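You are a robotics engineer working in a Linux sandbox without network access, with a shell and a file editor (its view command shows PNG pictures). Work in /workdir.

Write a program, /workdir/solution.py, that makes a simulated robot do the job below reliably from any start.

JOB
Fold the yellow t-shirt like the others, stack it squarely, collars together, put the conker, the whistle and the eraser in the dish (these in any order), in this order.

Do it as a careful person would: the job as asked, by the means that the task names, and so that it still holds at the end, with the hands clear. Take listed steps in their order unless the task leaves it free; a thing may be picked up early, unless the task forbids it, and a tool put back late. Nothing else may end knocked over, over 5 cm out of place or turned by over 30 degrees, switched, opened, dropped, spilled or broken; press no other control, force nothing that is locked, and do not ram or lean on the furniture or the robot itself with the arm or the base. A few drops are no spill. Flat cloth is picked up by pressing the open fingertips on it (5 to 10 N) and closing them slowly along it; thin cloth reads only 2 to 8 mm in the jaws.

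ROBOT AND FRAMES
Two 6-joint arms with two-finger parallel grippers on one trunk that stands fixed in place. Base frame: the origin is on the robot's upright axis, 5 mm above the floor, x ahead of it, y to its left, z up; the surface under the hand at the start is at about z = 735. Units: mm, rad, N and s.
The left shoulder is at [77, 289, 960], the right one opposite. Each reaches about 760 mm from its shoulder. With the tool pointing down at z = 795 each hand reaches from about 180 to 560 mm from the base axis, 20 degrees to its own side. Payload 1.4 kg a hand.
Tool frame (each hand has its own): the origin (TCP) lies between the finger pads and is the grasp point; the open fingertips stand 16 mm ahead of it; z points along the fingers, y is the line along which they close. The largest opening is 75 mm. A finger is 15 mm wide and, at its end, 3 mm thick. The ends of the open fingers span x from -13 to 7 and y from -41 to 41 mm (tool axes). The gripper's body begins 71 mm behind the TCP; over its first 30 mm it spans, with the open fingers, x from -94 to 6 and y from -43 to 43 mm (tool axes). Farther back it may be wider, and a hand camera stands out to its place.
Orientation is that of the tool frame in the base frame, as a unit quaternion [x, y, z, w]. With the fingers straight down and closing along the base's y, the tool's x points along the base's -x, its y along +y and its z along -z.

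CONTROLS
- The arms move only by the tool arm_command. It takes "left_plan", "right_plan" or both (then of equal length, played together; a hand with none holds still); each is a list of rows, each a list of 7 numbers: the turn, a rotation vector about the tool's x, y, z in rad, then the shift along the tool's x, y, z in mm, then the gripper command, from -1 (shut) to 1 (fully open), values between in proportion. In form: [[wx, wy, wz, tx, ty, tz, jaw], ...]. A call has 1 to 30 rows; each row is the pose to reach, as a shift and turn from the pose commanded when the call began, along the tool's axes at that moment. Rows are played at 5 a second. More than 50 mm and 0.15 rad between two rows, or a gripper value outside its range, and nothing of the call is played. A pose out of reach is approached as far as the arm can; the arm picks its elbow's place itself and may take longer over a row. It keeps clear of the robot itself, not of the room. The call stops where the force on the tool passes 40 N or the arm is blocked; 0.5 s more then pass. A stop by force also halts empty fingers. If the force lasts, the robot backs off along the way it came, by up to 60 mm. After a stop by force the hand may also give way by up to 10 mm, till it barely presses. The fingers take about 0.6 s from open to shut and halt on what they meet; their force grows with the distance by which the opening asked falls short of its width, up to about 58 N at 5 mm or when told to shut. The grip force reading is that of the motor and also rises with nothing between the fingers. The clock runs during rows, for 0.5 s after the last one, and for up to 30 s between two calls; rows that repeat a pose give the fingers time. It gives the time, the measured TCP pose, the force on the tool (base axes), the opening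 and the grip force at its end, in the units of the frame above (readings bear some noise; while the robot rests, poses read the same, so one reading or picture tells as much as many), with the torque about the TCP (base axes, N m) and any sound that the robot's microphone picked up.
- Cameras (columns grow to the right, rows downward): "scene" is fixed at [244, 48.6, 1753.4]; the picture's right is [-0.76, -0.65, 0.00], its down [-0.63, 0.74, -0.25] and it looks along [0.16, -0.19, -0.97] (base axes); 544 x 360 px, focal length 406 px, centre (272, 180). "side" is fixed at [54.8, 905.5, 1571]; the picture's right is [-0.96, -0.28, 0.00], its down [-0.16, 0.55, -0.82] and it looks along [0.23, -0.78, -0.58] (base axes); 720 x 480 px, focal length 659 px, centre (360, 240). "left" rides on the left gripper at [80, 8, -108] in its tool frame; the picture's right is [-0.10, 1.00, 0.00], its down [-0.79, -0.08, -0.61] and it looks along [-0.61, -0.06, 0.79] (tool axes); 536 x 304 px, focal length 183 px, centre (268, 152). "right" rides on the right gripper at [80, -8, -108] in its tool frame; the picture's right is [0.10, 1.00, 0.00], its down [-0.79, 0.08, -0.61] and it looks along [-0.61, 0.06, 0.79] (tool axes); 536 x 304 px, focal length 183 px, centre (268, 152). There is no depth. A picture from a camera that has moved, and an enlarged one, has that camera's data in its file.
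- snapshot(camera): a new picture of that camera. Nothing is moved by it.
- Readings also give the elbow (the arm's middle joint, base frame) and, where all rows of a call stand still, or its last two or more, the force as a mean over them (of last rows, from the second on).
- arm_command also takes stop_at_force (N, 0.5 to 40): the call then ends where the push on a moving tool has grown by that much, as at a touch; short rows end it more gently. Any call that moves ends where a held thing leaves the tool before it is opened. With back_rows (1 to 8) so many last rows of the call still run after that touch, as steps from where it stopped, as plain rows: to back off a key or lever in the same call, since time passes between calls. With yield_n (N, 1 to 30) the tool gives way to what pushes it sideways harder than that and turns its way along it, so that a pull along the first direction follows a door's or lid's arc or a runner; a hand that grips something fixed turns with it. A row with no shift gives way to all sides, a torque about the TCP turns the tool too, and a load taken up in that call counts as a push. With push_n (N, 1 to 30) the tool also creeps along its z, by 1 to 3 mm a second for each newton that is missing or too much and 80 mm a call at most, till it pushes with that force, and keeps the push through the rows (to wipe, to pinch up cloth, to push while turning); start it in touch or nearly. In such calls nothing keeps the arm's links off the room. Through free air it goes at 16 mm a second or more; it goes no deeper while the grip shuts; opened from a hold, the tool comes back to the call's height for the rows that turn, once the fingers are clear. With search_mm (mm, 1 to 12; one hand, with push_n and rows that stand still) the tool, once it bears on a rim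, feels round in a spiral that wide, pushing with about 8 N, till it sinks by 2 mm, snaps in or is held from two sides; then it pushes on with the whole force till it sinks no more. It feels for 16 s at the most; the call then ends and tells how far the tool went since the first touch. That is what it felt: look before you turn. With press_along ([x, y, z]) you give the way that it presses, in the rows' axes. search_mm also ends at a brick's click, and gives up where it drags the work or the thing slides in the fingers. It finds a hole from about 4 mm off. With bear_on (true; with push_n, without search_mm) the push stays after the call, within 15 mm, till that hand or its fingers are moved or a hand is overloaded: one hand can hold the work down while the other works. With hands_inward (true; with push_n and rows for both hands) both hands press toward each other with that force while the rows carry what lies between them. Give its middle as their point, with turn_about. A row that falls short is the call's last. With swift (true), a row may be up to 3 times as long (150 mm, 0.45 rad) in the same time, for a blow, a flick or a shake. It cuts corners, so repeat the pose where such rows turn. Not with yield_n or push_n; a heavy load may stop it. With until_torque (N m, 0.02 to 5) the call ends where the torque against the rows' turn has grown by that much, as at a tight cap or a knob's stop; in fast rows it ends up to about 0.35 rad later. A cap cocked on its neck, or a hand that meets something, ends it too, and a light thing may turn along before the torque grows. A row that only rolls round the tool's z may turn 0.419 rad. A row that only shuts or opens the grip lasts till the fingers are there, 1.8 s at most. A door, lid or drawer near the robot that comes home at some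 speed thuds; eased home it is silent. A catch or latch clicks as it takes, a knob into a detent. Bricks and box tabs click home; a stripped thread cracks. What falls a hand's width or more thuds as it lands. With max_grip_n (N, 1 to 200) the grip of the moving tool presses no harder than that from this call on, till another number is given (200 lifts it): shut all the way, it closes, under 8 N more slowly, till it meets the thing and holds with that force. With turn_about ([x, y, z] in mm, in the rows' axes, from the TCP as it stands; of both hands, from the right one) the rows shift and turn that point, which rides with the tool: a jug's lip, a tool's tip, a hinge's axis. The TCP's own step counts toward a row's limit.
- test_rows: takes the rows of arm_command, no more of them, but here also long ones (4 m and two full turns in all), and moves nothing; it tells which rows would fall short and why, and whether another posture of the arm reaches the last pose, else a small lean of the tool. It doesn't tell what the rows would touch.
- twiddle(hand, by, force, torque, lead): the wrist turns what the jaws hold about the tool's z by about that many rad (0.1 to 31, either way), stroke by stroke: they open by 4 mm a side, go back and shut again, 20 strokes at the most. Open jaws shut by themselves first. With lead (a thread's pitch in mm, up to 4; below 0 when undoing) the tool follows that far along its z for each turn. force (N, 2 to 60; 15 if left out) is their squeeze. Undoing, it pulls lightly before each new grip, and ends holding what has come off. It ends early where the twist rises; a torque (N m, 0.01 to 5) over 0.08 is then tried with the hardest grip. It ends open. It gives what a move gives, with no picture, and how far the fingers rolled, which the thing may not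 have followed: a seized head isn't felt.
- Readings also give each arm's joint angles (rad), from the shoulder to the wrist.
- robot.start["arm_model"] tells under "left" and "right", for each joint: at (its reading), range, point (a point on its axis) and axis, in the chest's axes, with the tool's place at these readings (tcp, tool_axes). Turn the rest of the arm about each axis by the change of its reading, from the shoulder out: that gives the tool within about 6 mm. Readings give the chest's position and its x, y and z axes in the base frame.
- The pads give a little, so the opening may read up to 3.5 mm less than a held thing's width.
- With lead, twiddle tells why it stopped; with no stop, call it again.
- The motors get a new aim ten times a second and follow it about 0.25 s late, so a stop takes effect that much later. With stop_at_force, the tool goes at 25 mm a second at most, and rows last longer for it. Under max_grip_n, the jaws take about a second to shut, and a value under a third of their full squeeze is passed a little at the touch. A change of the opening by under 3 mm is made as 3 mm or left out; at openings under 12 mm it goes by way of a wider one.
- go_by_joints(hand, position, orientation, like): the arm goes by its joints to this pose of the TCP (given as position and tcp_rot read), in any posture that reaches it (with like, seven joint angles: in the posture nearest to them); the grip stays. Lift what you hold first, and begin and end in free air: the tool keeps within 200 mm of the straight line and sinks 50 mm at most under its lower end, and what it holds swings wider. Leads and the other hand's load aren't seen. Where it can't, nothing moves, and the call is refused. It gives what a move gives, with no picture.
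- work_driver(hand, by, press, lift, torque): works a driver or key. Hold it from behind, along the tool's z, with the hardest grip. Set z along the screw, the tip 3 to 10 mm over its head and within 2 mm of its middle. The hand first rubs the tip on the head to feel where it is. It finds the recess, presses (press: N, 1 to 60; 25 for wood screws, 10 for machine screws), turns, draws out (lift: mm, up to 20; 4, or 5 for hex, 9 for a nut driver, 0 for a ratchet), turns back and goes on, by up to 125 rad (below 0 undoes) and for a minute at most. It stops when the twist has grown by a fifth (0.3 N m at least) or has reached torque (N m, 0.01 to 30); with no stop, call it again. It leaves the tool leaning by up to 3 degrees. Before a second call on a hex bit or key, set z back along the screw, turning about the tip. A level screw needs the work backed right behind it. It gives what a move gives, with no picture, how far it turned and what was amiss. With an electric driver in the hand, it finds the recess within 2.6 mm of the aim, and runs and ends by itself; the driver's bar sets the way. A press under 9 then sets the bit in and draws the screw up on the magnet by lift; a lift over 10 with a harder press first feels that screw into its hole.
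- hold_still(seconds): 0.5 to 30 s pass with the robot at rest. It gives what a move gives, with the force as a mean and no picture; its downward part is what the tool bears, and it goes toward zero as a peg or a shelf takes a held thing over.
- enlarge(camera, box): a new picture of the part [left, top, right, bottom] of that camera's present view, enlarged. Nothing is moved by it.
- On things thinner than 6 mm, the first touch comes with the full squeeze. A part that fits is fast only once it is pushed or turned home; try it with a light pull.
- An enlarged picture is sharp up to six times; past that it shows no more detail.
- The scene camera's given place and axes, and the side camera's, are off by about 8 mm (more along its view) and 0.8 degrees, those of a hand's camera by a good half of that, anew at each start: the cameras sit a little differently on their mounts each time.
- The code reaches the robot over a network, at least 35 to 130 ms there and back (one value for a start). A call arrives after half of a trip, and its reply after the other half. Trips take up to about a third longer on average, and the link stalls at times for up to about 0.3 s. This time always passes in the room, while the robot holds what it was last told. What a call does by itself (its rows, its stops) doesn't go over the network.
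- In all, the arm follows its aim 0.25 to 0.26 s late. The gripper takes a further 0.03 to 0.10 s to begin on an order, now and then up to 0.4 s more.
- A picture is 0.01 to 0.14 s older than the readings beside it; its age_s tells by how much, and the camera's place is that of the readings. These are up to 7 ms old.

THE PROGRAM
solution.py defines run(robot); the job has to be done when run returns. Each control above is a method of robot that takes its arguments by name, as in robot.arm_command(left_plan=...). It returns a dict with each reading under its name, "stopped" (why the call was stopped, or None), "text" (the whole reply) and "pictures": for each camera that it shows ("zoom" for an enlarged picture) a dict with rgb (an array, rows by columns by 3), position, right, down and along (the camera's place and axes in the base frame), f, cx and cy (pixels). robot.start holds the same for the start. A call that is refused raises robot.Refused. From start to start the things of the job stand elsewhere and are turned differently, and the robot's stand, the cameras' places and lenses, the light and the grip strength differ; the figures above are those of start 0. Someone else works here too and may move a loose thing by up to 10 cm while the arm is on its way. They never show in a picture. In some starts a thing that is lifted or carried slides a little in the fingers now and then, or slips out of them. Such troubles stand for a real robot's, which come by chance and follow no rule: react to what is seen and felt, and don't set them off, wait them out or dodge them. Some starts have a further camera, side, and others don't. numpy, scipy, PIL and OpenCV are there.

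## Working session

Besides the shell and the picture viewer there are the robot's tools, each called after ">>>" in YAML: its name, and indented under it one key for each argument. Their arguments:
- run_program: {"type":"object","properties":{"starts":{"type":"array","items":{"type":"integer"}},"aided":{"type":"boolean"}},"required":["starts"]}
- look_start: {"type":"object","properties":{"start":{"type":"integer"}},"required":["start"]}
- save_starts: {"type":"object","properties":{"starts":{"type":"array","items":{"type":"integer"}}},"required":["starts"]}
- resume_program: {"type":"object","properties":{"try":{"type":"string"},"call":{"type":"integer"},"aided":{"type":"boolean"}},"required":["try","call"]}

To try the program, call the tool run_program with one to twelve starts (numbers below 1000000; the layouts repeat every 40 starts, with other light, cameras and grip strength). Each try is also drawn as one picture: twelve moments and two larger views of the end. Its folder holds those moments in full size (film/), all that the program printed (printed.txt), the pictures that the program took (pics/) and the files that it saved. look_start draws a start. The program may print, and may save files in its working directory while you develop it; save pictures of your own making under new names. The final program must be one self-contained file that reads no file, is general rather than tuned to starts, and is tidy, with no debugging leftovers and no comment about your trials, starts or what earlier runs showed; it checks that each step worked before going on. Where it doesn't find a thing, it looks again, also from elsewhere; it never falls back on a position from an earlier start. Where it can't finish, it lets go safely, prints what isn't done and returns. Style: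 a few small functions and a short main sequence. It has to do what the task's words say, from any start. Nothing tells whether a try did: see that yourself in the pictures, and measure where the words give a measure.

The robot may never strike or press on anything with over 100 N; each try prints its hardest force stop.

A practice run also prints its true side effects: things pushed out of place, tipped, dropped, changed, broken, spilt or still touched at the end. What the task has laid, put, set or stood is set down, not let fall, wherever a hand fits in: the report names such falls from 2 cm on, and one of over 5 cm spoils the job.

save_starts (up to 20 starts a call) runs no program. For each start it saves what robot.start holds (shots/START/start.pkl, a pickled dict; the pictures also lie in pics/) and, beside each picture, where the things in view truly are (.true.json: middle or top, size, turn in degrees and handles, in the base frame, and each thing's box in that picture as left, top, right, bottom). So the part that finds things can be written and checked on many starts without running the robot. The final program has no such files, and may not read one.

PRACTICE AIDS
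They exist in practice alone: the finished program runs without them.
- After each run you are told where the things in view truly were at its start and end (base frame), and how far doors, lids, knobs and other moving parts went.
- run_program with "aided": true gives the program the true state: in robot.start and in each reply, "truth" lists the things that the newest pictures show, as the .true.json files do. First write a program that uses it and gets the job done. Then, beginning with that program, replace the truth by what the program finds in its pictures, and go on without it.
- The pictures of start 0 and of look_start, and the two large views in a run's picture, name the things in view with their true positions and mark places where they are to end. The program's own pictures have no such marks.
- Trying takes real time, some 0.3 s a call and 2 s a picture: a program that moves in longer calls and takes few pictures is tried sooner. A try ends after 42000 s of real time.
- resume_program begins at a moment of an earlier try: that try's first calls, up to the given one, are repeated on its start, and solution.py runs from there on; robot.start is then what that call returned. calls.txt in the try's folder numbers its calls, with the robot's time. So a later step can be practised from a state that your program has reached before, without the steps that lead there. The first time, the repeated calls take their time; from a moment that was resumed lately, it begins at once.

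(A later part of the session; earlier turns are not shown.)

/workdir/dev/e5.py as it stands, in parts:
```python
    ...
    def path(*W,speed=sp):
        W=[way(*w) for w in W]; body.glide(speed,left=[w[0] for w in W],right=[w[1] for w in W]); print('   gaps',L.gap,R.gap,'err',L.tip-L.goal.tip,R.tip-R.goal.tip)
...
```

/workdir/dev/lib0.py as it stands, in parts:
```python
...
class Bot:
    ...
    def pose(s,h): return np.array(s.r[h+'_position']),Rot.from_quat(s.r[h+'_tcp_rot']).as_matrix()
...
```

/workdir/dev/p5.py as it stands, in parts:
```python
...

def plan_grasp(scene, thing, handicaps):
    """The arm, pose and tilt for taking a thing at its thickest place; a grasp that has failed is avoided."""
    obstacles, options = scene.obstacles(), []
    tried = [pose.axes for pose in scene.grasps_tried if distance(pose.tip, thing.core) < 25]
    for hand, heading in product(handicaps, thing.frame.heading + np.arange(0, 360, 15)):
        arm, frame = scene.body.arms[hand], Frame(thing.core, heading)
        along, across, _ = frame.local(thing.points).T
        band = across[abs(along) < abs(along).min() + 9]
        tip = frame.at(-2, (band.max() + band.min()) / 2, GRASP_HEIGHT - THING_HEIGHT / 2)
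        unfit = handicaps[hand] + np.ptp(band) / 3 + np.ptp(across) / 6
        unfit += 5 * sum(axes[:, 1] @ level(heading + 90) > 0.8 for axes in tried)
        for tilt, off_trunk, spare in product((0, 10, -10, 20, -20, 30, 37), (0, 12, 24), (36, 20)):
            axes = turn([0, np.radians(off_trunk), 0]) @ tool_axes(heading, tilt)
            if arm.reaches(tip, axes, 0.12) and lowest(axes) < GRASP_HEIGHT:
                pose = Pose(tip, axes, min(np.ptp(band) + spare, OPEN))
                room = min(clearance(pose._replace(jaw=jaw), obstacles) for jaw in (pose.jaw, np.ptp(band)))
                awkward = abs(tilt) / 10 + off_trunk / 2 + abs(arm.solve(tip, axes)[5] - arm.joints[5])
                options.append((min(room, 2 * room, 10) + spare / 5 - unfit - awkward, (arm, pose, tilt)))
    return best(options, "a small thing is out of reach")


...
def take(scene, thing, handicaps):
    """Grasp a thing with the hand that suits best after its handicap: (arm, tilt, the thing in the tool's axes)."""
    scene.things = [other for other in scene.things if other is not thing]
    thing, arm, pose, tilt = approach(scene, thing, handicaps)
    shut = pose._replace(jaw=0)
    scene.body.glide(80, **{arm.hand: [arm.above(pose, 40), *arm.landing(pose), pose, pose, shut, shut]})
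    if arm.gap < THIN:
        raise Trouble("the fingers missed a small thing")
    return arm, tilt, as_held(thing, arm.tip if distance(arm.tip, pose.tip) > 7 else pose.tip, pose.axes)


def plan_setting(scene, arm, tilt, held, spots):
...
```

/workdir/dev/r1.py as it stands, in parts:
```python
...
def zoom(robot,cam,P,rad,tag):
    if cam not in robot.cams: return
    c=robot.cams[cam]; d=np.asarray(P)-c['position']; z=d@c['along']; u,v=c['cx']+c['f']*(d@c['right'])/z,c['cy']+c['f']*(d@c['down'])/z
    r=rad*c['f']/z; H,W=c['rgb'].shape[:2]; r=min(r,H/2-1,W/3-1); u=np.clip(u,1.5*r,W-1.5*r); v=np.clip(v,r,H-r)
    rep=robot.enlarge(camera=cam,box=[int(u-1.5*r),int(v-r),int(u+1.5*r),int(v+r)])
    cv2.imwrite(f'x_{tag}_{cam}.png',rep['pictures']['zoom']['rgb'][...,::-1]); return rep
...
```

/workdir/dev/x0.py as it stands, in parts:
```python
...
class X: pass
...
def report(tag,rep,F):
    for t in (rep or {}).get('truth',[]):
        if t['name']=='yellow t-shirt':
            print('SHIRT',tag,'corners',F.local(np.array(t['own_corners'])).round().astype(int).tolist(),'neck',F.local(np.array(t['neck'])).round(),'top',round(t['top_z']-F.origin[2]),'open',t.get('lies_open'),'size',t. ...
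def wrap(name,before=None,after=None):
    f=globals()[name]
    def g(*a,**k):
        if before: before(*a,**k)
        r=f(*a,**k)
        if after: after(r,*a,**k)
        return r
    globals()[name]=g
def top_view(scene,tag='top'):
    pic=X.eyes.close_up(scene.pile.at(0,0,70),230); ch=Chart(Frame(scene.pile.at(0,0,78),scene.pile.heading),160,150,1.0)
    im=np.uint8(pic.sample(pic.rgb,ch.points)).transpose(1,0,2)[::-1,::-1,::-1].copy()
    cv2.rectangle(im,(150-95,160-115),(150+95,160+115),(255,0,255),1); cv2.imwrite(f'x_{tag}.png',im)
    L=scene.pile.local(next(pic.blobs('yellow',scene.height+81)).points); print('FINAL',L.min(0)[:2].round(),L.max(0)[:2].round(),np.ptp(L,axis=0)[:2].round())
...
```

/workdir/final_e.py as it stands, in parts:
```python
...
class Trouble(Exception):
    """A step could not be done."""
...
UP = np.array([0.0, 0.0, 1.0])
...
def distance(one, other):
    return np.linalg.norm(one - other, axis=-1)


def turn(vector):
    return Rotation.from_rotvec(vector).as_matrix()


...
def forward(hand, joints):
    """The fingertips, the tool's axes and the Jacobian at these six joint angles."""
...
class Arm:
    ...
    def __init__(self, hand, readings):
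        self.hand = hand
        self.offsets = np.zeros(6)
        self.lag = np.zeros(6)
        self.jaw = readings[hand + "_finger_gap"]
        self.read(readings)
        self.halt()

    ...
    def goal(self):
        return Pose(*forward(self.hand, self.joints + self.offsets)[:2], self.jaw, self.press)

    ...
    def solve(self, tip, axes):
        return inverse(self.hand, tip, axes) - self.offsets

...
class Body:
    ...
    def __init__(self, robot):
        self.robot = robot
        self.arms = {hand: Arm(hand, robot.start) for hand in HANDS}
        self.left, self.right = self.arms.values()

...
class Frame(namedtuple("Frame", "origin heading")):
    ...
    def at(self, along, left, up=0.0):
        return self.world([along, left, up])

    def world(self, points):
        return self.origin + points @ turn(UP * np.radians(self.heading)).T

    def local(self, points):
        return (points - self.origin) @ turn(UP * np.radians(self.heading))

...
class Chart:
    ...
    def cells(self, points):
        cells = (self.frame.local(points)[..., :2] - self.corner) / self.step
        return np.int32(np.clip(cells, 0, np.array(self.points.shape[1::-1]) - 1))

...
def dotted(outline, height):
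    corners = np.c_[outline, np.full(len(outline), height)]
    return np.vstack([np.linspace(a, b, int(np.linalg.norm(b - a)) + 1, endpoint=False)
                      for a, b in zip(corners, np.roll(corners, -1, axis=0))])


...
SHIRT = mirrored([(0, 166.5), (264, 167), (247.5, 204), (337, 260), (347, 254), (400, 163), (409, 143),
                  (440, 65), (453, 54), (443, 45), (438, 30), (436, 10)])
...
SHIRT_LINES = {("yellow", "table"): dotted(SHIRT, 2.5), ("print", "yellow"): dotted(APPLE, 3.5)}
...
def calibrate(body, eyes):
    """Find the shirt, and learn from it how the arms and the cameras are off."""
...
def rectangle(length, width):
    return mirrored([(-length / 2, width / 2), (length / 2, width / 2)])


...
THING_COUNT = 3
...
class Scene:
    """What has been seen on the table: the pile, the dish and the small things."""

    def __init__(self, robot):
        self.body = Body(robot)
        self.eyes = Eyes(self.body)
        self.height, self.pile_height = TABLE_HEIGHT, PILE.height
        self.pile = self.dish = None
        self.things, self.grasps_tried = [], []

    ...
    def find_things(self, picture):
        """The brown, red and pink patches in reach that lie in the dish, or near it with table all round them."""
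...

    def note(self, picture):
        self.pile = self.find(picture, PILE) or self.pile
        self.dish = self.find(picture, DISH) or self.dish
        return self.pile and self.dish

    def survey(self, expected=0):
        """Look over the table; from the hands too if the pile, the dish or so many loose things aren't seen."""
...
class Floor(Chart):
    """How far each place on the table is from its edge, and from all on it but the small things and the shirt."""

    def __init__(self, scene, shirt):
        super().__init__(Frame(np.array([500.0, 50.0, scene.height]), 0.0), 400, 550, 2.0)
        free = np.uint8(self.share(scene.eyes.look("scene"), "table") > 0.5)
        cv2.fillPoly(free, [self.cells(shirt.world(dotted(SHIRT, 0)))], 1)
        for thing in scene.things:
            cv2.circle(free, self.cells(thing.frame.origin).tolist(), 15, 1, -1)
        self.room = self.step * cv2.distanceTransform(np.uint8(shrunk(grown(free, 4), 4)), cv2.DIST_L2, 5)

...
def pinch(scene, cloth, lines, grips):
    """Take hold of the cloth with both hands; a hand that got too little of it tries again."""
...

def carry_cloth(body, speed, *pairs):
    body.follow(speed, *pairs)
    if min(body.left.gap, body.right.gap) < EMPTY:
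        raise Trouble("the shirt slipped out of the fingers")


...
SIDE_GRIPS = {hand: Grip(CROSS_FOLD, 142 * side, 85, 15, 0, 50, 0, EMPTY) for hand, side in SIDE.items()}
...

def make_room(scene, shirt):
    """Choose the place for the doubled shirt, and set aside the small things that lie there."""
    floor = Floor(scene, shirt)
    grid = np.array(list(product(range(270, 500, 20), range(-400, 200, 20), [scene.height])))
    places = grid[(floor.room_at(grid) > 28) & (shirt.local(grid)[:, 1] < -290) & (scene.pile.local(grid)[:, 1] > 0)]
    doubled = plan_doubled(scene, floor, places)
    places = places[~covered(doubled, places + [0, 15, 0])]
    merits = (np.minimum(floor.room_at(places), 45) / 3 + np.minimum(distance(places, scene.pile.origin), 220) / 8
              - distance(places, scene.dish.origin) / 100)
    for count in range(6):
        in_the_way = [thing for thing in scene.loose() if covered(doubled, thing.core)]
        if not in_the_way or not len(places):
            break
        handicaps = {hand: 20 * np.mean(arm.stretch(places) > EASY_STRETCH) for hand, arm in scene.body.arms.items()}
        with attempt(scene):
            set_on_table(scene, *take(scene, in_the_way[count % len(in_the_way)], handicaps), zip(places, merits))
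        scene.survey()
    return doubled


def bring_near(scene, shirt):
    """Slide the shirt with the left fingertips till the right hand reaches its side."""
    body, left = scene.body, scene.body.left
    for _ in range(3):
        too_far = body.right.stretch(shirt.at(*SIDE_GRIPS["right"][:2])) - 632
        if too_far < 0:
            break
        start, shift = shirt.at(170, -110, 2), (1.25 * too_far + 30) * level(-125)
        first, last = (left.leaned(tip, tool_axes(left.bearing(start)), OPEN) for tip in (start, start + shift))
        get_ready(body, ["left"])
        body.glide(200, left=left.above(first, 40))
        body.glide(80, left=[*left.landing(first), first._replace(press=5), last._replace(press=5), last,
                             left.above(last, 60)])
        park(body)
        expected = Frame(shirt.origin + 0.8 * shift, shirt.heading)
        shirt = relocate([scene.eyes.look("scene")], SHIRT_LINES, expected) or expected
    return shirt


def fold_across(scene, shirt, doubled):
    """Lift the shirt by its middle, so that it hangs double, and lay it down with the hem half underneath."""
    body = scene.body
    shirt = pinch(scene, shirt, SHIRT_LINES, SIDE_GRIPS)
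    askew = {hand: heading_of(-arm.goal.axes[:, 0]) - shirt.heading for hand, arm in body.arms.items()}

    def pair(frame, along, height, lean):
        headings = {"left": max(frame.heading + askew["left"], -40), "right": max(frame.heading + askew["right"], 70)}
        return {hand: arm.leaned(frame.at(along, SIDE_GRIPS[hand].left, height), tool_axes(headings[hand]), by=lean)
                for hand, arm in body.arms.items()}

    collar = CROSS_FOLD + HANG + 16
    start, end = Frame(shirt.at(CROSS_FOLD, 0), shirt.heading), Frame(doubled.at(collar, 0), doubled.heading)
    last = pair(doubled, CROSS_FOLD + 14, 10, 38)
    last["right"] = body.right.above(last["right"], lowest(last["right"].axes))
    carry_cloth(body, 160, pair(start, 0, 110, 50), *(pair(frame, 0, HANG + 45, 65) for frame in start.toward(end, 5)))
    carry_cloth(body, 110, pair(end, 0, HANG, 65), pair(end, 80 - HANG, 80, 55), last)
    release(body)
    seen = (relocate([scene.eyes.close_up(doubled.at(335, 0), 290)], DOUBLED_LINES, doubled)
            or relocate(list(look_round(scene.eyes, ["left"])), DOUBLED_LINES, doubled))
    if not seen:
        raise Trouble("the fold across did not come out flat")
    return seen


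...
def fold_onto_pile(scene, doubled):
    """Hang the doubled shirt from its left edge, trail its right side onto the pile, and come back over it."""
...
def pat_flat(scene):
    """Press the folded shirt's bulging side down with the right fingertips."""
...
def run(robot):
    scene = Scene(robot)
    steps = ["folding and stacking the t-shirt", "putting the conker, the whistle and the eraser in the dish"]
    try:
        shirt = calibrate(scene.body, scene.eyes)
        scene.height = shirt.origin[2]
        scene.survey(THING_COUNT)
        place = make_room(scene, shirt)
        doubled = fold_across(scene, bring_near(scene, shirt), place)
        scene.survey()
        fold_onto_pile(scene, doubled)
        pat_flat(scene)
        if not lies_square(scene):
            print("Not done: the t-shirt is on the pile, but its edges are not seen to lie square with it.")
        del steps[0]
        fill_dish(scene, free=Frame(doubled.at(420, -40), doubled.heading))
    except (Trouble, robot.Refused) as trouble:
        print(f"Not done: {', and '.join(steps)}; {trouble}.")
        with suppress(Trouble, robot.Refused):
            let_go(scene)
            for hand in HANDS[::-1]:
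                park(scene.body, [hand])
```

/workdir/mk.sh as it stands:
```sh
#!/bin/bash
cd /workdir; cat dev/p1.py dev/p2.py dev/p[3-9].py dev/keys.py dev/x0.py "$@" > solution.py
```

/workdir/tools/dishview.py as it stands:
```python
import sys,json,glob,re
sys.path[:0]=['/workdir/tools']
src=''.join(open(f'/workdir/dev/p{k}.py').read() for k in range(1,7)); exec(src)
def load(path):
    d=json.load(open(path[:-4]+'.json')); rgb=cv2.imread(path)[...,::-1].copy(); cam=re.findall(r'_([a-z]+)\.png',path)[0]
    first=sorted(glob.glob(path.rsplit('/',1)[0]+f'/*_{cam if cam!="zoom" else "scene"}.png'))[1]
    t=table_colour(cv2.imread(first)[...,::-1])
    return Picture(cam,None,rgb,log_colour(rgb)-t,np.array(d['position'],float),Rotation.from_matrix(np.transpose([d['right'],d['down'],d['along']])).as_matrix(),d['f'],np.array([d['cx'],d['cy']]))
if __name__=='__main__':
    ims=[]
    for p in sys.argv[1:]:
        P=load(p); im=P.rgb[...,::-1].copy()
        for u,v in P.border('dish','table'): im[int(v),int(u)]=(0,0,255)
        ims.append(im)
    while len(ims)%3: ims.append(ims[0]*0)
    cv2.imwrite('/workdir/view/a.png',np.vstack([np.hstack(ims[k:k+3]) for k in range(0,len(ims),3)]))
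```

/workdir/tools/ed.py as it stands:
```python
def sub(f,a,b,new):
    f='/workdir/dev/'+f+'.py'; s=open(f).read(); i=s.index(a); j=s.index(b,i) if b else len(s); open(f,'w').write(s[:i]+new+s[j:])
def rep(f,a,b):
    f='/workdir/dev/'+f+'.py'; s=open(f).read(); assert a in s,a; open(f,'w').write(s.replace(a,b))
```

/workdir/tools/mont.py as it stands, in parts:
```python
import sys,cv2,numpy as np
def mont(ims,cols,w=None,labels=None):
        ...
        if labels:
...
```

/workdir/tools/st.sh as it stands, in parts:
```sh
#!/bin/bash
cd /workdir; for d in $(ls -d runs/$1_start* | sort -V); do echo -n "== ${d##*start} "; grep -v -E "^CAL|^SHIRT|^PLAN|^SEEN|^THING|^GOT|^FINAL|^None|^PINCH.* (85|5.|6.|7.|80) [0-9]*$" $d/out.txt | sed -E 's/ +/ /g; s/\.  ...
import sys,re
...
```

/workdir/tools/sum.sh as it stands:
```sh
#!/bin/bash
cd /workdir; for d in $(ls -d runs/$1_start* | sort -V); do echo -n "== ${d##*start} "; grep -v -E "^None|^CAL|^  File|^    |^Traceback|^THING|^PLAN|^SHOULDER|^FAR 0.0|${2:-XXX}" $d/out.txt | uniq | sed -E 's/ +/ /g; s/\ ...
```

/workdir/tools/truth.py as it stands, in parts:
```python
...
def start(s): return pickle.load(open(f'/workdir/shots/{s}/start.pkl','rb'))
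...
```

```bash
cd /workdir && python3 - <<'E'
import sys; sys.path.insert(0,'tools')
from ed import *
rep('p4','''    """What has been seen on the table: the pile, the dish and the small things."""''','''    """What has been seen on the table: the shirt while it lies spread, the pile, the dish and the small things."""''')
rep('p4','self.pile = self.dish = None','self.shirt = self.pile = self.dish = None')
rep('p4','''    def note(self, picture):''','''    def off_shirt(self, pose):
        """How far the open fingers' ends keep from the spread shirt."""
        if not self.shirt:
            return np.inf
        ends = self.shirt.local(pose.tip + rectangle(12, pose.jaw) @ pose.axes.T[:2])
        return -max(cv2.pointPolygonTest(np.float32(SHIRT), end[:2].tolist(), True) for end in ends)

    def note(self, picture):''')
rep('p5','''                awkward = abs(tilt) / 10 + off_trunk / 2 + abs(arm.solve(tip, axes)[5] - arm.joints[5])
''','''                awkward = abs(tilt) / 10 + off_trunk / 2 + abs(arm.solve(tip, axes)[5] - arm.joints[5])
                awkward += np.interp(scene.off_shirt(pose), (-4, 6), (30, 0))
''')
rep('p5','''        raise Trouble("the fingers missed a small thing")
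''','''        raise Trouble("the fingers missed a small thing")
    if distance(arm.tip, pose.tip) > 25:
        raise Trouble("the hand was pushed aside in taking a small thing")
''')
rep('p4','''    def __init__(self, scene, shirt):''','''    def __init__(self, scene):''')
rep('p4','self.cells(shirt.world(dotted(SHIRT, 0)))','self.cells(scene.shirt.world(dotted(SHIRT, 0)))')
rep('p6','''def make_room(scene, shirt):
    """Choose the place for the doubled shirt, and set aside the small things that lie there."""
    floor = Floor(scene, shirt)
''','''def make_room(scene):
    """Choose the place for the doubled shirt, and set aside the small things that lie there."""
    floor, shirt = Floor(scene), scene.shirt
''')
rep('p6','''def bring_near(scene, shirt):''','''def bring_near(scene):''')
rep('p6','''    body, left = scene.body, scene.body.left
    for _ in range(3):
        too_far''','''    body, left, shirt = scene.body, scene.body.left, scene.shirt
    for _ in range(3):
        too_far''')
rep('p6','''SHIRT_LINES, expected) or expected
    return shirt
''','''SHIRT_LINES, expected) or expected
    scene.shirt = shirt
''')
rep('p6','def fold_across(scene, shirt, doubled):','def fold_across(scene, doubled):')
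rep('p6','''    shirt = pinch(scene, shirt, SHIRT_LINES, SIDE_GRIPS)
''','''    shirt, scene.shirt = pinch(scene, scene.shirt, SHIRT_LINES, SIDE_GRIPS), None
''')
rep('p6','''        shirt = calibrate(scene.body, scene.eyes)
        scene.height = shirt.origin[2]
        scene.survey(THING_COUNT)
        place = make_room(scene, shirt)
        doubled = fold_across(scene, bring_near(scene, shirt), place)
''','''        scene.shirt = calibrate(scene.body, scene.eyes)
        scene.height = scene.shirt.origin[2]
        scene.survey(THING_COUNT)
        place = make_room(scene)
        bring_near(scene)
        doubled = fold_across(scene, place)
''')
E
cat > tools/aside2.py <<'E'
"""offline make_room on saved pictures: grasps chosen near the shirt"""
import sys,glob,pickle; RUNS=sys.argv[1:]; sys.argv=['x']; sys.path.insert(0,'/workdir/tools')
import dishview as D, numpy as np
from truth import start
G={}; exec(D.src,G)
class R: start=start(0)
for r in [d for p in RUNS for d in sorted(glob.glob(f'runs/{p}_start*'))]:
    z=sorted(glob.glob(r+'/pics/*_zoom.png'))[0]; k=int(z[-12:-9]); W=D.load(r+'/pics/%03d_scene.png'%(k-1)); Z=D.load(z)
    s=G['Scene'](R); s.height=741; s.note(W)
    if not s.note(Z): continue
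    s.things=s.find_things(Z); sh=G['spot_shirt']([W])
    if not sh: continue
    s.shirt=G['relocate']([W],G['SHIRT_LINES'],sh) or sh
    s.eyes.look=lambda *a:W; s.survey=lambda *a:None; log=[]
    def take(scene,thing,h):
        scene.things=[o for o in scene.things if o is not thing]; arm,pose,tilt=G['plan_grasp'](scene,thing,h); G['H']=thing,pose
        skew=(thing.frame.heading-G['heading_of'](pose.axes[:,1]))%180-90
        if scene.off_shirt(pose)<40: log.append(f'{arm.hand[0]} {thing.length:.0f}x{thing.width:.0f} skew {skew:.0f} jaw {pose.jaw:.0f} tilt {tilt} off {scene.off_shirt(pose):.0f}')
        return arm,tilt,G['as_held'](thing,pose.tip,pose.axes)
    def down(body,arm,pose):
        t,p=G['H']; mv=lambda x:(x-p.tip)@p.axes@pose.axes.T+pose.tip; n=t._replace(points=mv(t.points),core=mv(t.core)); s.things.append(n)
    G.update(take=take,set_down=down,carry_over=lambda *a:None,let_go=lambda s:log.append('FAIL'))
    for a in s.body.arms.values(): a.gap=22
    G['make_room'](s)
    w=G['way_over'](s.body,s.pile,190)
    n=int(r.split('start')[1]); print(n,n%40,'pile',s.pile.origin[:2].round(),round(s.pile.heading),'way',w[:2,1],' | '.join(log),flush=True)
E
(python3 tools/aside2.py 051 052 > /tmp/a1.txt & python3 tools/aside2.py 053 > /tmp/a2.txt; wait); cat /tmp/a1.txt /tmp/a2.txt; python3 tools/fin.py 051; python3 tools/fin.py 052
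```

```text
724 4 pile [ 554. -108.] 0 way [154. -88.] 
725 5 pile [ 632. -217.] 4 way [154. -76.] 
726 6 pile [611. -19.] 6 way [136. -88.] l 44x24 skew 0 jaw 64 tilt 0 off 37
727 7 pile [ 571. -231.] -1 way [154. -88.] 
728 8 pile [562. -92.] 11 way [154. -88.] 
729 9 pile [ 511. -189.] 0 way [154. -88.] 
730 10 pile [ 624. -202.] 8 way [154. -86.] 
731 11 pile [ 554. -158.] 8 way [154. -88.] 
732 12 pile [ 472. -195.] 8 way [154. -88.] 
733 13 pile [ 568. -214.] -1 way [154. -88.] 
734 14 pile [ 474. -283.] 1 way [154. -88.] 
735 15 pile [ 576. -106.] -4 way [154. -88.] 
736 16 pile [ 548. -175.] -16 way [154. -88.] 
737 17 pile [ 567. -208.] 0 way [154. -88.] 
738 18 pile [ 565. -191.] 7 way [154. -88.] 
739 19 pile [595.   5.] 11 way [150. -88.] 
740 20 pile [ 615. -143.] 14 way [154. -88.] 
741 21 pile [ 582. -119.] -5 way [154. -88.] l 48x25 skew -15 jaw 64 tilt 0 off 6
742 22 pile [ 570. -184.] 5 way [154. -88.] 
743 23 pile [ 560. -130.] 0 way [154. -88.] 
744 24 pile [606.  17.] 9 way [108. -88.] l 50x29 skew 0 jaw 67 tilt 20 off 37
745 25 pile [ 523. -167.] 8 way [154. -88.] 
746 26 pile [ 594. -108.] -14 way [154. -88.] 
747 27 pile [ 556. -232.] 15 way [154. -88.] 
748 28 pile [ 575. -163.] 0 way [154. -88.] 
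749 29 pile [ 664. -203.] 4 way [154. -64.] r 48x26 skew -60 jaw 75 tilt 10 off 24
750 30 pile [ 552. -191.] -6 way [154. -88.] r 44x25 skew 0 jaw 64 tilt 0 off 39
751 31 pile [605. -73.] 15 way [154. -88.] 
752 32 pile [586. -75.] 0 way [154. -88.] l 29x28 skew 0 jaw 68 tilt 0 off 11
753 33 pile [ 562. -186.] 10 way [154. -88.] 
754 34 pile [ 506. -161.] -1 way [154. -88.] 
755 35 pile [ 678. -121.] 13 way [148. -88.] 
756 36 pile [ 659. -135.] 2 way [154. -88.] r 49x24 skew -0 jaw 63 tilt 20 off 22
757 37 pile [590.  -4.] 12 way [154. -88.] 
758 38 pile [ 570. -178.] -2 way [154. -88.] 
759 39 pile [665. -43.] 50 way [154. -88.] 
724 edges off [ -3. -16.] [-3.  3.] size [224. 199.] green [223. 181.]
725 edges off [ 3. -7.] [-3. -3.] size [218. 186.] green [224. 181.]
726 edges off [ 0. -4.] [-0.  5.] size [224. 190.] green [224. 181.]
727 edges off [-0. -9.] [0. 3.] size [219. 191.] green [219. 179.]
728 edges off [  2. -10.] [ 2. -1.] size [221. 191.] green [221. 181.]
729 edges off [ 8. -5.] [ 9. 10.] size [222. 198.] green [221. 183.]
730 edges off [ 4. -4.] [5. 0.] size [225. 185.] green [224. 182.]
731 edges off [ 3. -5.] [-1.  9.] size [218. 196.] green [221. 182.]
732 edges off [-7. -6.] [-4.  5.] size [222. 188.] green [219. 178.]
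733 edges off [  5. -15.] [6. 9.] size [224. 207.] green [223. 182.]
734 edges off [4. 2.] [ 9. 14.] size [224. 191.] green [219. 179.]
735 edges off [ 1. -2.] [8. 6.] size [229. 191.] green [221. 182.]
736 edges off [ 1. -7.] [ 2. -2.] size [220. 187.] green [219. 182.]
737 edges off [ 2. -8.] [-0.  5.] size [216. 192.] green [218. 179.]
738 edges off [-2. -3.] [0. 6.] size [222. 188.] green [219. 179.]
739 edges off [ 1. -5.] [5. 5.] size [227. 191.] green [223. 181.]
740 edges off [2. 1.] [ 2. 11.] size [219. 189.] green [219. 180.]
741 edges off [  6. -16.] [ 2. -4.] size [216. 191.] green [220. 179.]
742 edges off [ 3. -2.] [-1.  9.] size [218. 191.] green [222. 180.]
743 edges off [-1.  4.] [1. 9.] size [222. 185.] green [220. 181.]
744 edges off [ 4. -5.] [13.  1.] size [235. 190.] green [226. 184.]
745 edges off [ 5. -5.] [6. 6.] size [218. 189.] green [217. 178.]
746 edges off [-0. -6.] [2. 2.] size [222. 190.] green [220. 182.]
747 edges off [ -2. -15.] [ 1. 20.] size [228. 219.] green [225. 185.]
```

```bash
cd /workdir && python3 - <<'E'
import sys; sys.path.insert(0,'tools')
from ed import *
rep('p5','''def plan_grasp(''','''GRASP_TURNS = np.array([angle for angle in range(0, 360, 15) if angle % 180 not in (60, 120)])  # not corner to corner


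def plan_grasp(''')
rep('p5','thing.frame.heading + np.arange(0, 360, 15)','thing.frame.heading + GRASP_TURNS')
E
head -8 dev/p5.py; mkdir -p /tmp/x; sed -i 's/runs\/{p}_start\*/runs\/{p}*/' tools/aside2.py; python3 tools/aside2.py 053_start749 052_start741 053_start752 $(ls runs | grep -E "start(709|29|69|629|669)$"); ls runs | grep -E "start" | awk -F'start' '{ if ($2%40==27 || $2%40==29 || $2%40==28) print }'
```

```text
# ---------------------------------------------------------------- moving the small things

GRASP_TURNS = np.array([angle for angle in range(0, 360, 15) if angle % 180 not in (60, 120)])  # not corner to corner


def plan_grasp(scene, thing, handicaps):
749 29 pile [ 664. -203.] 4 way [154. -64.] r 48x26 skew -90 jaw 75 tilt 0 off 15
741 21 pile [ 582. -119.] -5 way [154. -88.] l 48x25 skew -15 jaw 64 tilt 0 off 6
752 32 pile [586. -75.] 0 way [154. -88.] l 29x28 skew 0 jaw 68 tilt 0 off 11
29 29 pile [ 644. -189.] 3 way [154. -88.] r 47x28 skew -90 jaw 75 tilt 0 off 15
709 29 pile [ 659. -187.] 4 way [154. -82.] r 49x24 skew -45 jaw 61 tilt 10 off 7 | r 51x24 skew 30 jaw 60 tilt 0 off 39
709 29 pile [ 659. -187.] 4 way [154. -82.] r 48x24 skew -45 jaw 61 tilt 10 off 7 | r 51x24 skew 0 jaw 62 tilt 0 off 39
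29 29 pile [ 644. -189.] 3 way [154. -88.] r 47x28 skew -90 jaw 75 tilt 0 off 14
709 29 pile [ 659. -187.] 3 way [154. -84.] r 48x24 skew -45 jaw 61 tilt 10 off 6 | r 50x22 skew 30 jaw 60 tilt 0 off 39
030_start27
030_start28
030_start29
031_start107
031_start108
031_start27
031_start28
031_start67
031_start68
046_start27
046_start28
047_start707
047_start708
047_start709
048_start709
049_start28
049_start29
049_start709
049_start748
049_start749
052_start747
053_start748
053_start749
054_start749
055_start749
056_start749
057_start749
```

```bash
cd /workdir && python3 - <<'E'
import sys; sys.path.insert(0,'tools')
from ed import *
sub('p4','    def off_shirt','    def note','''    def off_shirt(self, pose):
        """How far the fingers' ends keep from the spread shirt as they close."""
        if not self.shirt:
            return np.inf
        swept = self.shirt.local(pose.tip + dotted(rectangle(14, pose.jaw), 0)[::7] @ pose.axes.T)
        return -max(cv2.pointPolygonTest(np.float32(SHIRT), point, True) for point in swept[:, :2].tolist())

''')
E
time python3 tools/aside2.py 053_start749 052_start741 053_start752 030_start29 047_start709 049_start709; cat dev/p[1-6].py > final_f.py
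python3 - <<'E'
import sys,glob; sys.argv=['x']; sys.path.insert(0,'/workdir/tools')
from mont import *
fs=[]
for r in ['052_start747','047_start707','046_start27','051_start733','053_start754','052_start745']:
    Z=sorted(glob.glob(f'/workdir/runs/{r}/pics/*_zoom.png')); print(r,[z[-12:-9] for z in Z])
E
cat tools/half.py
```

```text
749 29 pile [ 664. -203.] 4 way [154. -64.] r 48x26 skew -90 jaw 75 tilt 0 off 13
741 21 pile [ 582. -119.] -5 way [154. -88.] l 48x25 skew -15 jaw 64 tilt 0 off 6
752 32 pile [586. -75.] 0 way [154. -88.] l 29x28 skew 0 jaw 68 tilt 0 off 11
29 29 pile [ 644. -189.] 3 way [154. -88.] r 47x28 skew -90 jaw 75 tilt 0 off 12
709 29 pile [ 659. -187.] 4 way [154. -82.] r 49x24 skew 75 jaw 75 tilt 10 off 6 | r 51x24 skew 30 jaw 60 tilt 0 off 39
709 29 pile [ 659. -187.] 3 way [154. -84.] r 48x24 skew 75 jaw 75 tilt 10 off 6 | r 50x22 skew 30 jaw 60 tilt 0 off 39
052_start747 ['045', '066', '069', '102', '105', '132', '154', '175']
047_start707 ['045', '066', '069', '102', '105', '122', '143', '164']
046_start27 ['047', '068', '069', '072', '086', '105', '106', '108']
051_start733 ['045', '074', '077', '108', '111', '127', '143', '163', '179']
053_start754 ['044', '065', '068', '100', '103', '119', '141', '162']
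052_start745 ['044', '065', '068', '101', '104', '126', '142', '157']
"""rectified views of the doubled shirt (collar up), from the program's own close-ups"""
import sys,glob; DIRS=sys.argv[1:]; sys.argv=['x']; sys.path.insert(0,'/workdir/tools')
from dishview import *
tiles=[]
for r in DIRS:
    h=741; fs=sorted(glob.glob(r+'/pics/*_zoom.png')); n=[int(f[-12:-9]) for f in fs]
    P=load(next(f for f,a,b in zip(fs,n,n[1:]) if b-a<=3))
    X3=cv2.imread(r+'/x_3half_scene.png') if glob.glob(r+'/x_3half*') else None
    if X3 is not None: P=load(next(f for f in fs if np.array_equal(cv2.imread(f),X3)))
    c=next(P.blobs('print',h)).core+45*level(-85)
    F=Frame(Frame(c,-85).at(-335,0),-85); F=relocate([P],DOUBLED_LINES,F) or F; F=relocate([P],DOUBLED_LINES,F) or F
    ch=Chart(Frame(F.at(340,0,6),F.heading),160,290,1.3)
    im=np.uint8(P.sample(P.rgb,ch.points)).astype(float); im=np.uint8(np.clip((im-np.median(im[150:300,80:160],axis=(0,1)).mean())*1.8+140,0,255))[...,::-1].copy()
    for c,rw in ch.cells(F.world(DOUBLED_LINES['yellow','table'][::6])): im[rw,c]=(255,0,255)
    im=im.transpose(1,0,2)[::-1,::-1].copy(); cv2.putText(im,r.split('start')[1],(3,20),0,.7,(255,255,255),2); tiles.append(im)
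    print(r[5:],F.at(422,77)[:2].round(),round(F.heading),end='; ')
while len(tiles)%4: tiles.append(tiles[0]*0)
cv2.imwrite('view/a.png',np.vstack([np.hstack(tiles[k:k+4]) for k in range(0,len(tiles),4)]))
real	0m17.275s
user	0m17.397s
sys	0m0.080s
```

```bash
cd /workdir && cat > dev/e18.py <<'E'

def experiment(robot):
    scene=Scene(robot); scene.shirt=calibrate(scene.body,scene.eyes); scene.height=scene.shirt.origin[2]; scene.survey(3); X.pics=True
    place=make_room(scene); bring_near(scene); X.pics=False; doubled=fold_across(scene,place); scene.survey(); X.pics=True
    def where(r,body,*a):
        R=turn(-UP*np.radians(scene.pile.heading))
        for h,arm in body.arms.items():
            tip,axes,_=forward(h,arm.measured+arm.offsets)
            print('  AT',X.c,h[0],scene.pile.local(tip).round(),'off',(R@(tip-arm.goal.tip)).round(),'z',(R@axes[:,2]*10).round(),'y',(R@axes[:,1]*10).round())
        if not X.fake: report('c%d'%X.c,zoom('scene',scene.pile.at(0,0,100),260,'c%d'%X.c),scene.pile)
    wrap('carry_cloth',None,where)
    fold_onto_pile(scene,doubled)
    if not X.fake: zoom('side',scene.pile.at(0,0,60),160,'8rel'); top_view(scene,'top0')
    pat_flat(scene)
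E
./mk.sh dev/e18.py; python3 tools/fake.py 27 29 2>&1 | cut -c1-200; python3 tools/half.py runs/052_start747 runs/047_start707 runs/046_start27 runs/051_start733 runs/053_start754 runs/052_start745 runs/052_start740 runs/053_start753
```

```text
START 27
PLAN [510.  77.] -90 rS 587 block 0 places 51
  AT 0 l [-88. 155. 418.] off [-2.  2.  6.] z [ 5. -7. -4.] y [ 0.  5. -9.]
  AT 0 r [ 74. 130. 400.] off [ 0. -1. -2.] z [ 6.  5. -6.] y [-8.  2. -6.]
  AT 0 l [-87. 155. 408.] off [-2.  1.  6.] z [ 5. -7. -4.] y [ 0.  5. -9.]
  AT 0 r [ 73. 130. 397.] off [-1. -1.  4.] z [ 6.  5. -6.] y [-8.  2. -6.]
  AT 0 l [-87. -88. 223.] off [-1. -0. -9.] z [ 5. -7. -4.] y [-0.  5. -9.]
  AT 0 r [  72. -114.  215.] off [-2. -3. -7.] z [ 4.  3. -8.] y [-9.  1. -4.]
  AT 0 l [-95.  77.  79.] off [ -1.   4. -10.] z [ 5. -7. -4.] y [-0.  5. -9.]
  AT 0 r [64. 51. 84.] off [-2.  1. -6.] z [  2.   2. -10.] y [-10.   2.  -1.]
  time 153
START 29
Traceback (most recent call last):
  File "/workdir/solution.py", line 1361, in run
    try: instrument(); experiment(robot)
         ~~~~~~~~~~^^
  File "/workdir/solution.py", line 1327, in instrument
    X.T=truth_all(X.robot); spot_shirt=lambda p:true_shirt(X.T); register=lambda *a:(); adjust=lambda e,s,v:s; lies_square=lambda s:True
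        ~~~~~~~~~^^^^^^^^^
  File "/workdir/solution.py", line 1280, in truth_all
    for t in robot.snapshot(camera=c).get('truth',[]): T[t['name']]=t
             ~~~~~~~~~~~~~~^^^^^^^^^^
  File "/workdir/tools/fake.py", line 72, in snapshot
    def snapshot(s,camera): c=s.cam(camera); return {'truth':s.T,'pictures':{camera:s.render(c,*c['rgb'].shape[:2])}}
                                                                                    ~~~~~~~~^^^^^^^^^^^^^^^^^^^^^^^
  File "/workdir/tools/fake.py", line 63, in render
    fr=lambda n,d=0:m.Frame(np.array([*T[n]['centre'][:2],s.z]),T[n]['yaw']+d); sh=m.true_shirt(T); pile=fr('folded green t-shirt',90)
                                                                                                         ~~^^^^^^^^^^^^^^^^^^^^^^^^^^^
  File "/workdir/tools/fake.py", line 63, in <lambda>
    fr=lambda n,d=0:m.Frame(np.array([*T[n]['centre'][:2],s.z]),T[n]['yaw']+d); sh=m.true_shirt(T); pile=fr('folded green t-shirt',90)
                                       ~~~~^^^^^^^^^^
KeyError: 'centre'
  time 0
052_start747 [537.  81.] -88; 047_start707 [520.  87.] -87; 046_start27 [513.  71.] -86; 051_start733 [513.  80.] -89; 053_start754 [494. 117.] -92; 052_start745 [500.  87.] -93; 052_start740 [533.  75.] -89; 053_start753 [500. 102.] -94; 
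```

View /workdir/view/a.png

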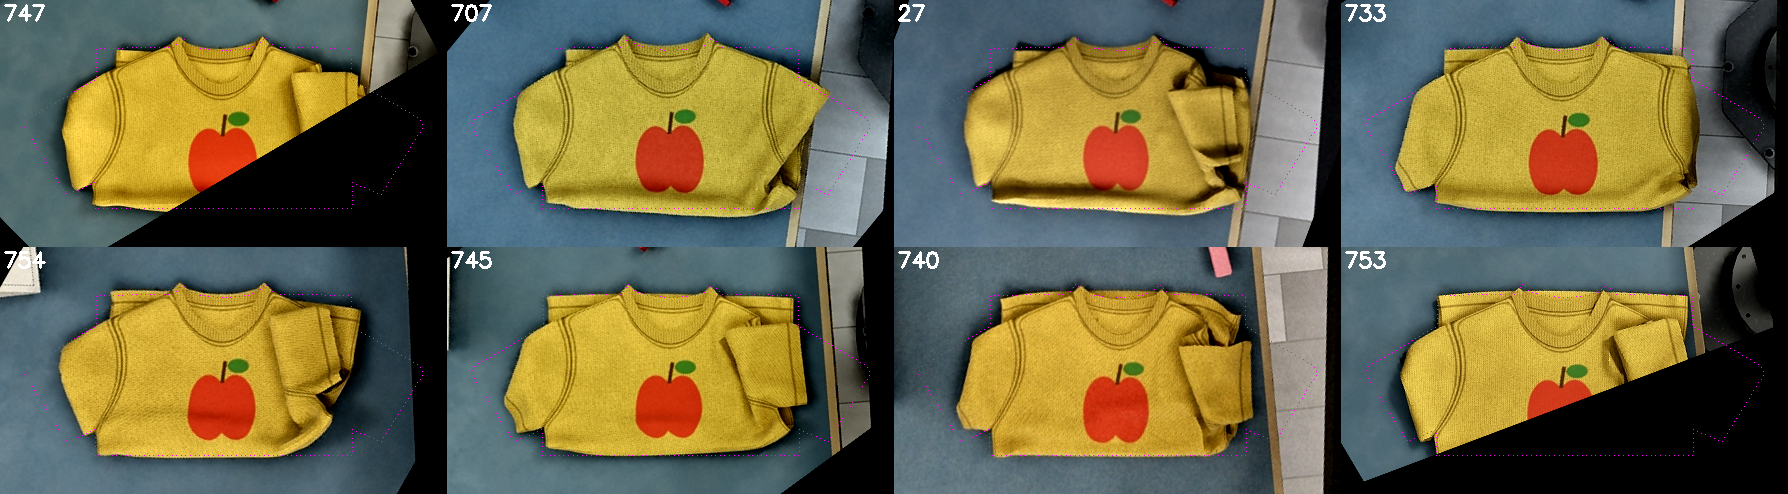

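>>> run_program:
  starts: [747,787,749,789]
  aided: true

```text
start 747: the program ran to its end; ended at 174 s after 97 calls; force stops 0; side effects: none; picture: runs/059_start747/film.png
truly, at the start (base frame, mm): yellow t-shirt middle [547.0, 187.0, 748.0], its own corners (two of the hem, then the upper outer ends) [[343.0, 387.0, 747.0], [293.0, 57.0, 748.0], [623.0, -79.0, 748.0], [698.0, 420.0, 748.0]], the middle of its top edge [748.0, 157.0, 747.0], 100% lying open; conker middle [326.0, -188.0, 757.0], turned -96.0 degrees; finds dish top [306.0, -293.0, 749.0], turned -94.0 degrees; whistle middle [393.0, -11.0, 754.0], turned -30.0 degrees; eraser middle [320.0, -40.0, 753.0], turned -31.0 degrees; dish middle [306.0, -293.0, 759.0], turned -94.0 degrees; folded green t-shirt middle [537.0, -216.0, 797.0], turned -75.0 degrees; folded white t-shirt middle [543.0, -223.0, 776.0], turned -74.0 degrees; folded blue t-shirt middle [547.0, -214.0, 755.0], turned -77.0 degrees
truly, at the end (base frame, mm): yellow t-shirt middle [532.0, -223.0, 820.0], its own corners (two of the hem, then the upper outer ends) [[612.0, -165.0, 810.0], [635.0, -233.0, 812.0], [607.0, -194.0, 809.0], [546.0, -248.0, 823.0]], the middle of its top edge [614.0, -164.0, 813.0], 28% lying open; conker middle [326.0, -188.0, 757.0], turned -96.0 degrees; finds dish top [306.0, -293.0, 749.0], turned -94.0 degrees; whistle middle [393.0, -11.0, 754.0], turned -30.0 degrees; eraser middle [320.0, -40.0, 753.0], turned -31.0 degrees; dish middle [306.0, -293.0, 759.0], turned -94.0 degrees

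start 787: the program ran to its end; ended at 161 s after 97 calls; force stops 0; side effects: none; picture: runs/059_start787/film.png
truly, at the start (base frame, mm): yellow t-shirt middle [547.0, 187.0, 749.0], its own corners (two of the hem, then the upper outer ends) [[343.0, 387.0, 749.0], [293.0, 57.0, 749.0], [623.0, -79.0, 750.0], [698.0, 420.0, 750.0]], the middle of its top edge [748.0, 157.0, 749.0], 100% lying open; conker middle [326.0, -188.0, 759.0], turned -96.0 degrees; finds dish top [306.0, -293.0, 751.0], turned -94.0 degrees; whistle middle [393.0, -11.0, 756.0], turned -30.0 degrees; eraser middle [320.0, -40.0, 755.0], turned -31.0 degrees; dish middle [306.0, -293.0, 761.0], turned -94.0 degrees; folded green t-shirt middle [537.0, -216.0, 799.0], turned -75.0 degrees; folded white t-shirt middle [543.0, -223.0, 778.0], turned -74.0 degrees; folded blue t-shirt middle [547.0, -214.0, 757.0], turned -77.0 degrees
truly, at the end (base frame, mm): yellow t-shirt middle [535.0, -219.0, 821.0], its own corners (two of the hem, then the upper outer ends) [[608.0, -152.0, 811.0], [634.0, -223.0, 813.0], [616.0, -186.0, 810.0], [553.0, -254.0, 818.0]], the middle of its top edge [623.0, -162.0, 811.0], 28% lying open; conker middle [326.0, -188.0, 759.0], turned -96.0 degrees; finds dish top [306.0, -293.0, 751.0], turned -94.0 degrees; whistle middle [393.0, -11.0, 756.0], turned -30.0 degrees; eraser middle [320.0, -40.0, 755.0], turned -31.0 degrees; dish middle [306.0, -293.0, 761.0], turned -94.0 degrees

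start 749: the program ran to its end; ended at 245 s after 139 calls; force stops 0; side effects: none; picture: runs/059_start749/film.png
truly, at the start (base frame, mm): yellow t-shirt middle [651.0, 197.0, 742.0], its own corners (two of the hem, then the upper outer ends) [[440.0, 389.0, 741.0], [402.0, 58.0, 742.0], [736.0, -66.0, 742.0], [794.0, 435.0, 742.0]], the middle of its top edge [852.0, 174.0, 741.0], 100% lying open; conker middle [492.0, -180.0, 751.0], turned -107.0 degrees; finds dish top [435.0, -299.0, 743.0], turned -9.0 degrees; whistle middle [435.0, -13.0, 748.0], turned -144.0 degrees; eraser middle [405.0, 39.0, 747.0], turned -8.0 degrees; dish middle [435.0, -299.0, 753.0], turned -9.0 degrees
truly, at the end (base frame, mm): yellow t-shirt middle [646.0, -194.0, 814.0], its own corners (two of the hem, then the upper outer ends) [[754.0, -118.0, 803.0], [746.0, -223.0, 803.0], [668.0, -141.0, 803.0], [676.0, -228.0, 815.0]], the middle of its top edge [751.0, -196.0, 824.0], 26% lying open; conker middle [492.0, -180.0, 751.0], turned -107.0 degrees; finds dish top [435.0, -299.0, 743.0], turned -9.0 degrees; whistle middle [430.0, -103.0, 748.0], turned 175.0 degrees; eraser middle [421.0, -210.0, 747.0], turned -24.0 degrees

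start 789: the program ran to its end; ended at 244 s after 135 calls; force stops 0; side effects: none; picture: runs/059_start789/film.png
truly, at the start (base frame, mm): yellow t-shirt middle [651.0, 197.0, 741.0], its own corners (two of the hem, then the upper outer ends) [[440.0, 389.0, 740.0], [402.0, 58.0, 741.0], [736.0, -67.0, 741.0], [794.0, 435.0, 741.0]], the middle of its top edge [853.0, 174.0, 740.0], 100% lying open; conker middle [492.0, -180.0, 750.0], turned -107.0 degrees; finds dish top [434.0, -299.0, 742.0], turned -9.0 degrees; whistle middle [435.0, -13.0, 747.0], turned -144.0 degrees; eraser middle [405.0, 39.0, 746.0], turned -8.0 degrees; dish middle [434.0, -299.0, 752.0], turned -9.0 degrees
truly, at the end (base frame, mm): yellow t-shirt middle [646.0, -204.0, 813.0], its own corners (two of the hem, then the upper outer ends) [[740.0, -124.0, 809.0], [753.0, -224.0, 802.0], [668.0, -145.0, 802.0], [682.0, -233.0, 812.0]], the middle of its top edge [751.0, -206.0, 814.0], 27% lying open; conker middle [492.0, -180.0, 750.0], turned -107.0 degrees; finds dish top [434.0, -299.0, 742.0], turned -9.0 degrees; whistle middle [429.0, -102.0, 747.0], turned 173.0 degrees; eraser middle [410.0, -202.0, 746.0], turned -24.0 degrees
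```

```bash
cd /workdir && cp final_e.py solution.py; for s in 747 787 749 789; do echo == $s; grep -E "AT [456]|SHIRT (c[456]|end)|FINAL|PINCH|GOT|WAY" runs/059_start$s/out.txt | sed -E 's/ +/ /g; s/\. / /g; s/\.\]/]/g; s/, /,/g; s/size None//' ; done; ls runs/059_start747 runs/059_start787 | grep x_ | tr '\n' ' '; python3 tools/mont.py view/b.png 6 320 $(for s in 747 787 749 789; do for t in c4_scene c5_scene c6_scene 9end_scene top0 top; do echo runs/059_start$s/x_$t.png; done; done)
```

```text
== 747
PINCH left 3.6 85 14
PINCH right 3.8 85 22
PINCH left 5.0 0 32
PINCH right 4.8 89 30
 AT 4 l [-83 155 397] off [ 3 1 -5] z [ 5 -7 -4] y [ 0 5 -9]
 AT 4 r [ 69 132 394] off [-4 1 2] z [ 6 5 -6] y [-8 2 -6]
SHIRT c4 corners [[96,124,359],[110,108,184],[85,91,119],[15,166,264]] neck [ 89 121 382] top 422 open 0.13 
 AT 5 l [-82 -86 228] off [ 4 2 -4] z [ 5 -8 -4] y [ 0 5 -9]
 AT 5 r [ 71 -111 219] off [-2 0 -3] z [ 4 3 -8] y [-9 2 -4]
SHIRT c5 corners [[102,-116,177],[111,-38,73],[90,3,67],[12,-67,95]] neck [ 101 -122 220] top 244 open 0.16 
 AT 6 l [-93 73 91] off [1 0 1] z [ 5 -7 -4] y [ 0 5 -9]
 AT 6 r [65 50 88] off [-1 0 -2] z [ 1 2 -10] y [-10 2 -1]
SHIRT c6 corners [[102,35,66],[108,-35,65],[90,8,64],[16,-27,75]] neck [92 39 89] top 121 open 0.26 
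FINAL [-113 -103] [111 108] [225 211]
SHIRT end corners [[103,35,63],[108,-36,65],[91,9,62],[18,-28,76]] neck [105 36 66] top 98 open 0.28 
FINAL [-113 -102] [112 109] [225 211]
== 787
PINCH left 3.6 85 14
PINCH right 3.1 85 24
PINCH left 4.0 0 32
PINCH right 6.1 89 30
 AT 4 l [-83 157 397] off [ 3 3 -5] z [ 5 -7 -4] y [-0 5 -9]
 AT 4 r [ 69 131 395] off [-4 -0 3] z [ 6 5 -6] y [-8 2 -6]
SHIRT c4 corners [[100,137,377],[103,124,180],[83,99,121],[21,161,260]] neck [ 90 121 383] top 419 open 0.13 
 AT 5 l [-84 -86 228] off [ 2 2 -4] z [ 5 -8 -4] y [ 0 5 -9]
 AT 5 r [ 70 -110 220] off [-3 1 -2] z [ 5 3 -8] y [-9 2 -4]
SHIRT c5 corners [[107,-100,198],[111,-21,74],[99,18,66],[22,-71,84]] neck [ 102 -118 224] top 246 open 0.17 
 AT 6 l [-91 73 92] off [ 3 -0 2] z [ 5 -7 -4] y [ 0 5 -9]
 AT 6 r [69 50 92] off [3 0 2] z [ 1 2 -10] y [-10 2 -1]
SHIRT c6 corners [[99,52,72],[110,-21,66],[99,18,65],[22,-36,71]] neck [93 40 90] top 120 open 0.26 
FINAL [-108 -99] [120 103] [227 202]
SHIRT end corners [[102,49,64],[108,-26,66],[101,14,63],[22,-35,71]] neck [114 35 64] top 99 open 0.28 
FINAL [-108 -103] [119 103] [227 206]
== 749
GOT 19.7 [ 1 -1 -0]
GOT 19.0 [ 1 -0 1]
PINCH left 2.9 60 28
PINCH right 2.2 45 30
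PINCH left 4.3 0 32
PINCH right 4.8 89 30
WAY [154 -74]
 AT 4 l [-75 159 400] off [11 5 -2] z [ 6 -7 -4] y [-0 5 -9]
 AT 4 r [ 67 139 393] off [-7 8 1] z [ 7 7 -2] y [-5 3 -8]
SHIRT c4 corners [[97,167,394],[91,100,174],[2,105,93],[14,169,277]] neck [ 59 89 345] top 421 open 0.12 
 AT 5 l [-75 -67 230] off [11 7 -7] z [ 7 -8 -0] y [ -0 0 -10]
 AT 5 r [ 66 -92 217] off [ -8 5 -10] z [ 7 4 -6] y [-7 2 -7]
SHIRT c5 corners [[103,-58,197],[85,-32,61],[13,55,63],[7,-61,95]] neck [ 51 -128 178] top 240 open 0.19 
 AT 6 l [-86 78 93] off [8 5 3] z [ 6 -7 -4] y [ 0 5 -9]
 AT 6 r [62 56 92] off [-4 6 2] z [ 6 3 -7] y [-8 2 -5]
SHIRT c6 corners [[101,73,76],[86,-32,61],[13,56,60],[17,-33,74]] neck [ 69 -9 100] top 124 open 0.23 
FINAL [-109 -97] [110 102] [219 199]
SHIRT end corners [[100,73,61],[86,-32,61],[13,55,61],[16,-33,73]] neck [92 -5 82] top 98 open 0.26 
FINAL [-108 -97] [109 102] [217 199]
== 789
GOT 19.8 [1 1 2]
GOT 19.2 [2 1 2]
PINCH left 3.1 65 32
PINCH right 2.3 45 30
PINCH left 6.0 0 32
PINCH right 4.9 89 30
WAY [154 -70]
 AT 4 l [-76 160 397] off [10 6 -5] z [ 6 -7 -4] y [-0 5 -9]
 AT 4 r [ 70 138 383] off [-3 7 -9] z [ 7 6 -2] y [-5 3 -8]
SHIRT c4 corners [[79,148,376],[79,116,164],[-10,109,83],[12,173,272]] neck [ 50 89 329] top 406 open 0.13 
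 AT 5 l [-78 -66 234] off [ 8 4 -4] z [ 6 -8 -0] y [ -0 0 -10]
 AT 5 r [ 68 -92 223] off [-6 1 -6] z [ 7 4 -6] y [-7 2 -7]
SHIRT c5 corners [[82,-84,208],[91,-33,61],[13,52,64],[9,-64,100]] neck [ 42 -126 177] top 243 open 0.18 
 AT 6 l [-87 76 89] off [ 7 3 -1] z [ 5 -7 -4] y [-0 5 -9]
 AT 6 r [61 50 84] off [-4 -0 -6] z [ 6 3 -7] y [-8 2 -6]
SHIRT c6 corners [[88,61,78],[92,-32,61],[13,53,60],[20,-35,71]] neck [ 72 -13 95] top 113 open 0.24 
FINAL [-108 -101] [110 96] [217 197]
SHIRT end corners [[85,68,68],[91,-33,61],[12,52,61],[19,-36,71]] neck [ 90 -14 73] top 94 open 0.27 
FINAL [-115 -103] [107 95] [221 198]
x_3half_scene.png x_6b_side.png x_6hang_side.png x_7over_side.png x_8rel_side.png x_9end_scene.png x_9end_side.png x_c3_scene.png x_c4_scene.png x_c5_scene.png x_c6_scene.png x_p3_left.png x_p4_right.png x_top.png x_top0.png x_3half_scene.png x_6b_side.png x_6hang_side.png x_7over_side.png x_8rel_side.png x_9end_scene.png x_9end_side.png x_c3_scene.png x_c4_scene.png x_c5_scene.png x_c6_scene.png x_p3_left.png x_p4_right.png x_top.png x_top0.png 
```

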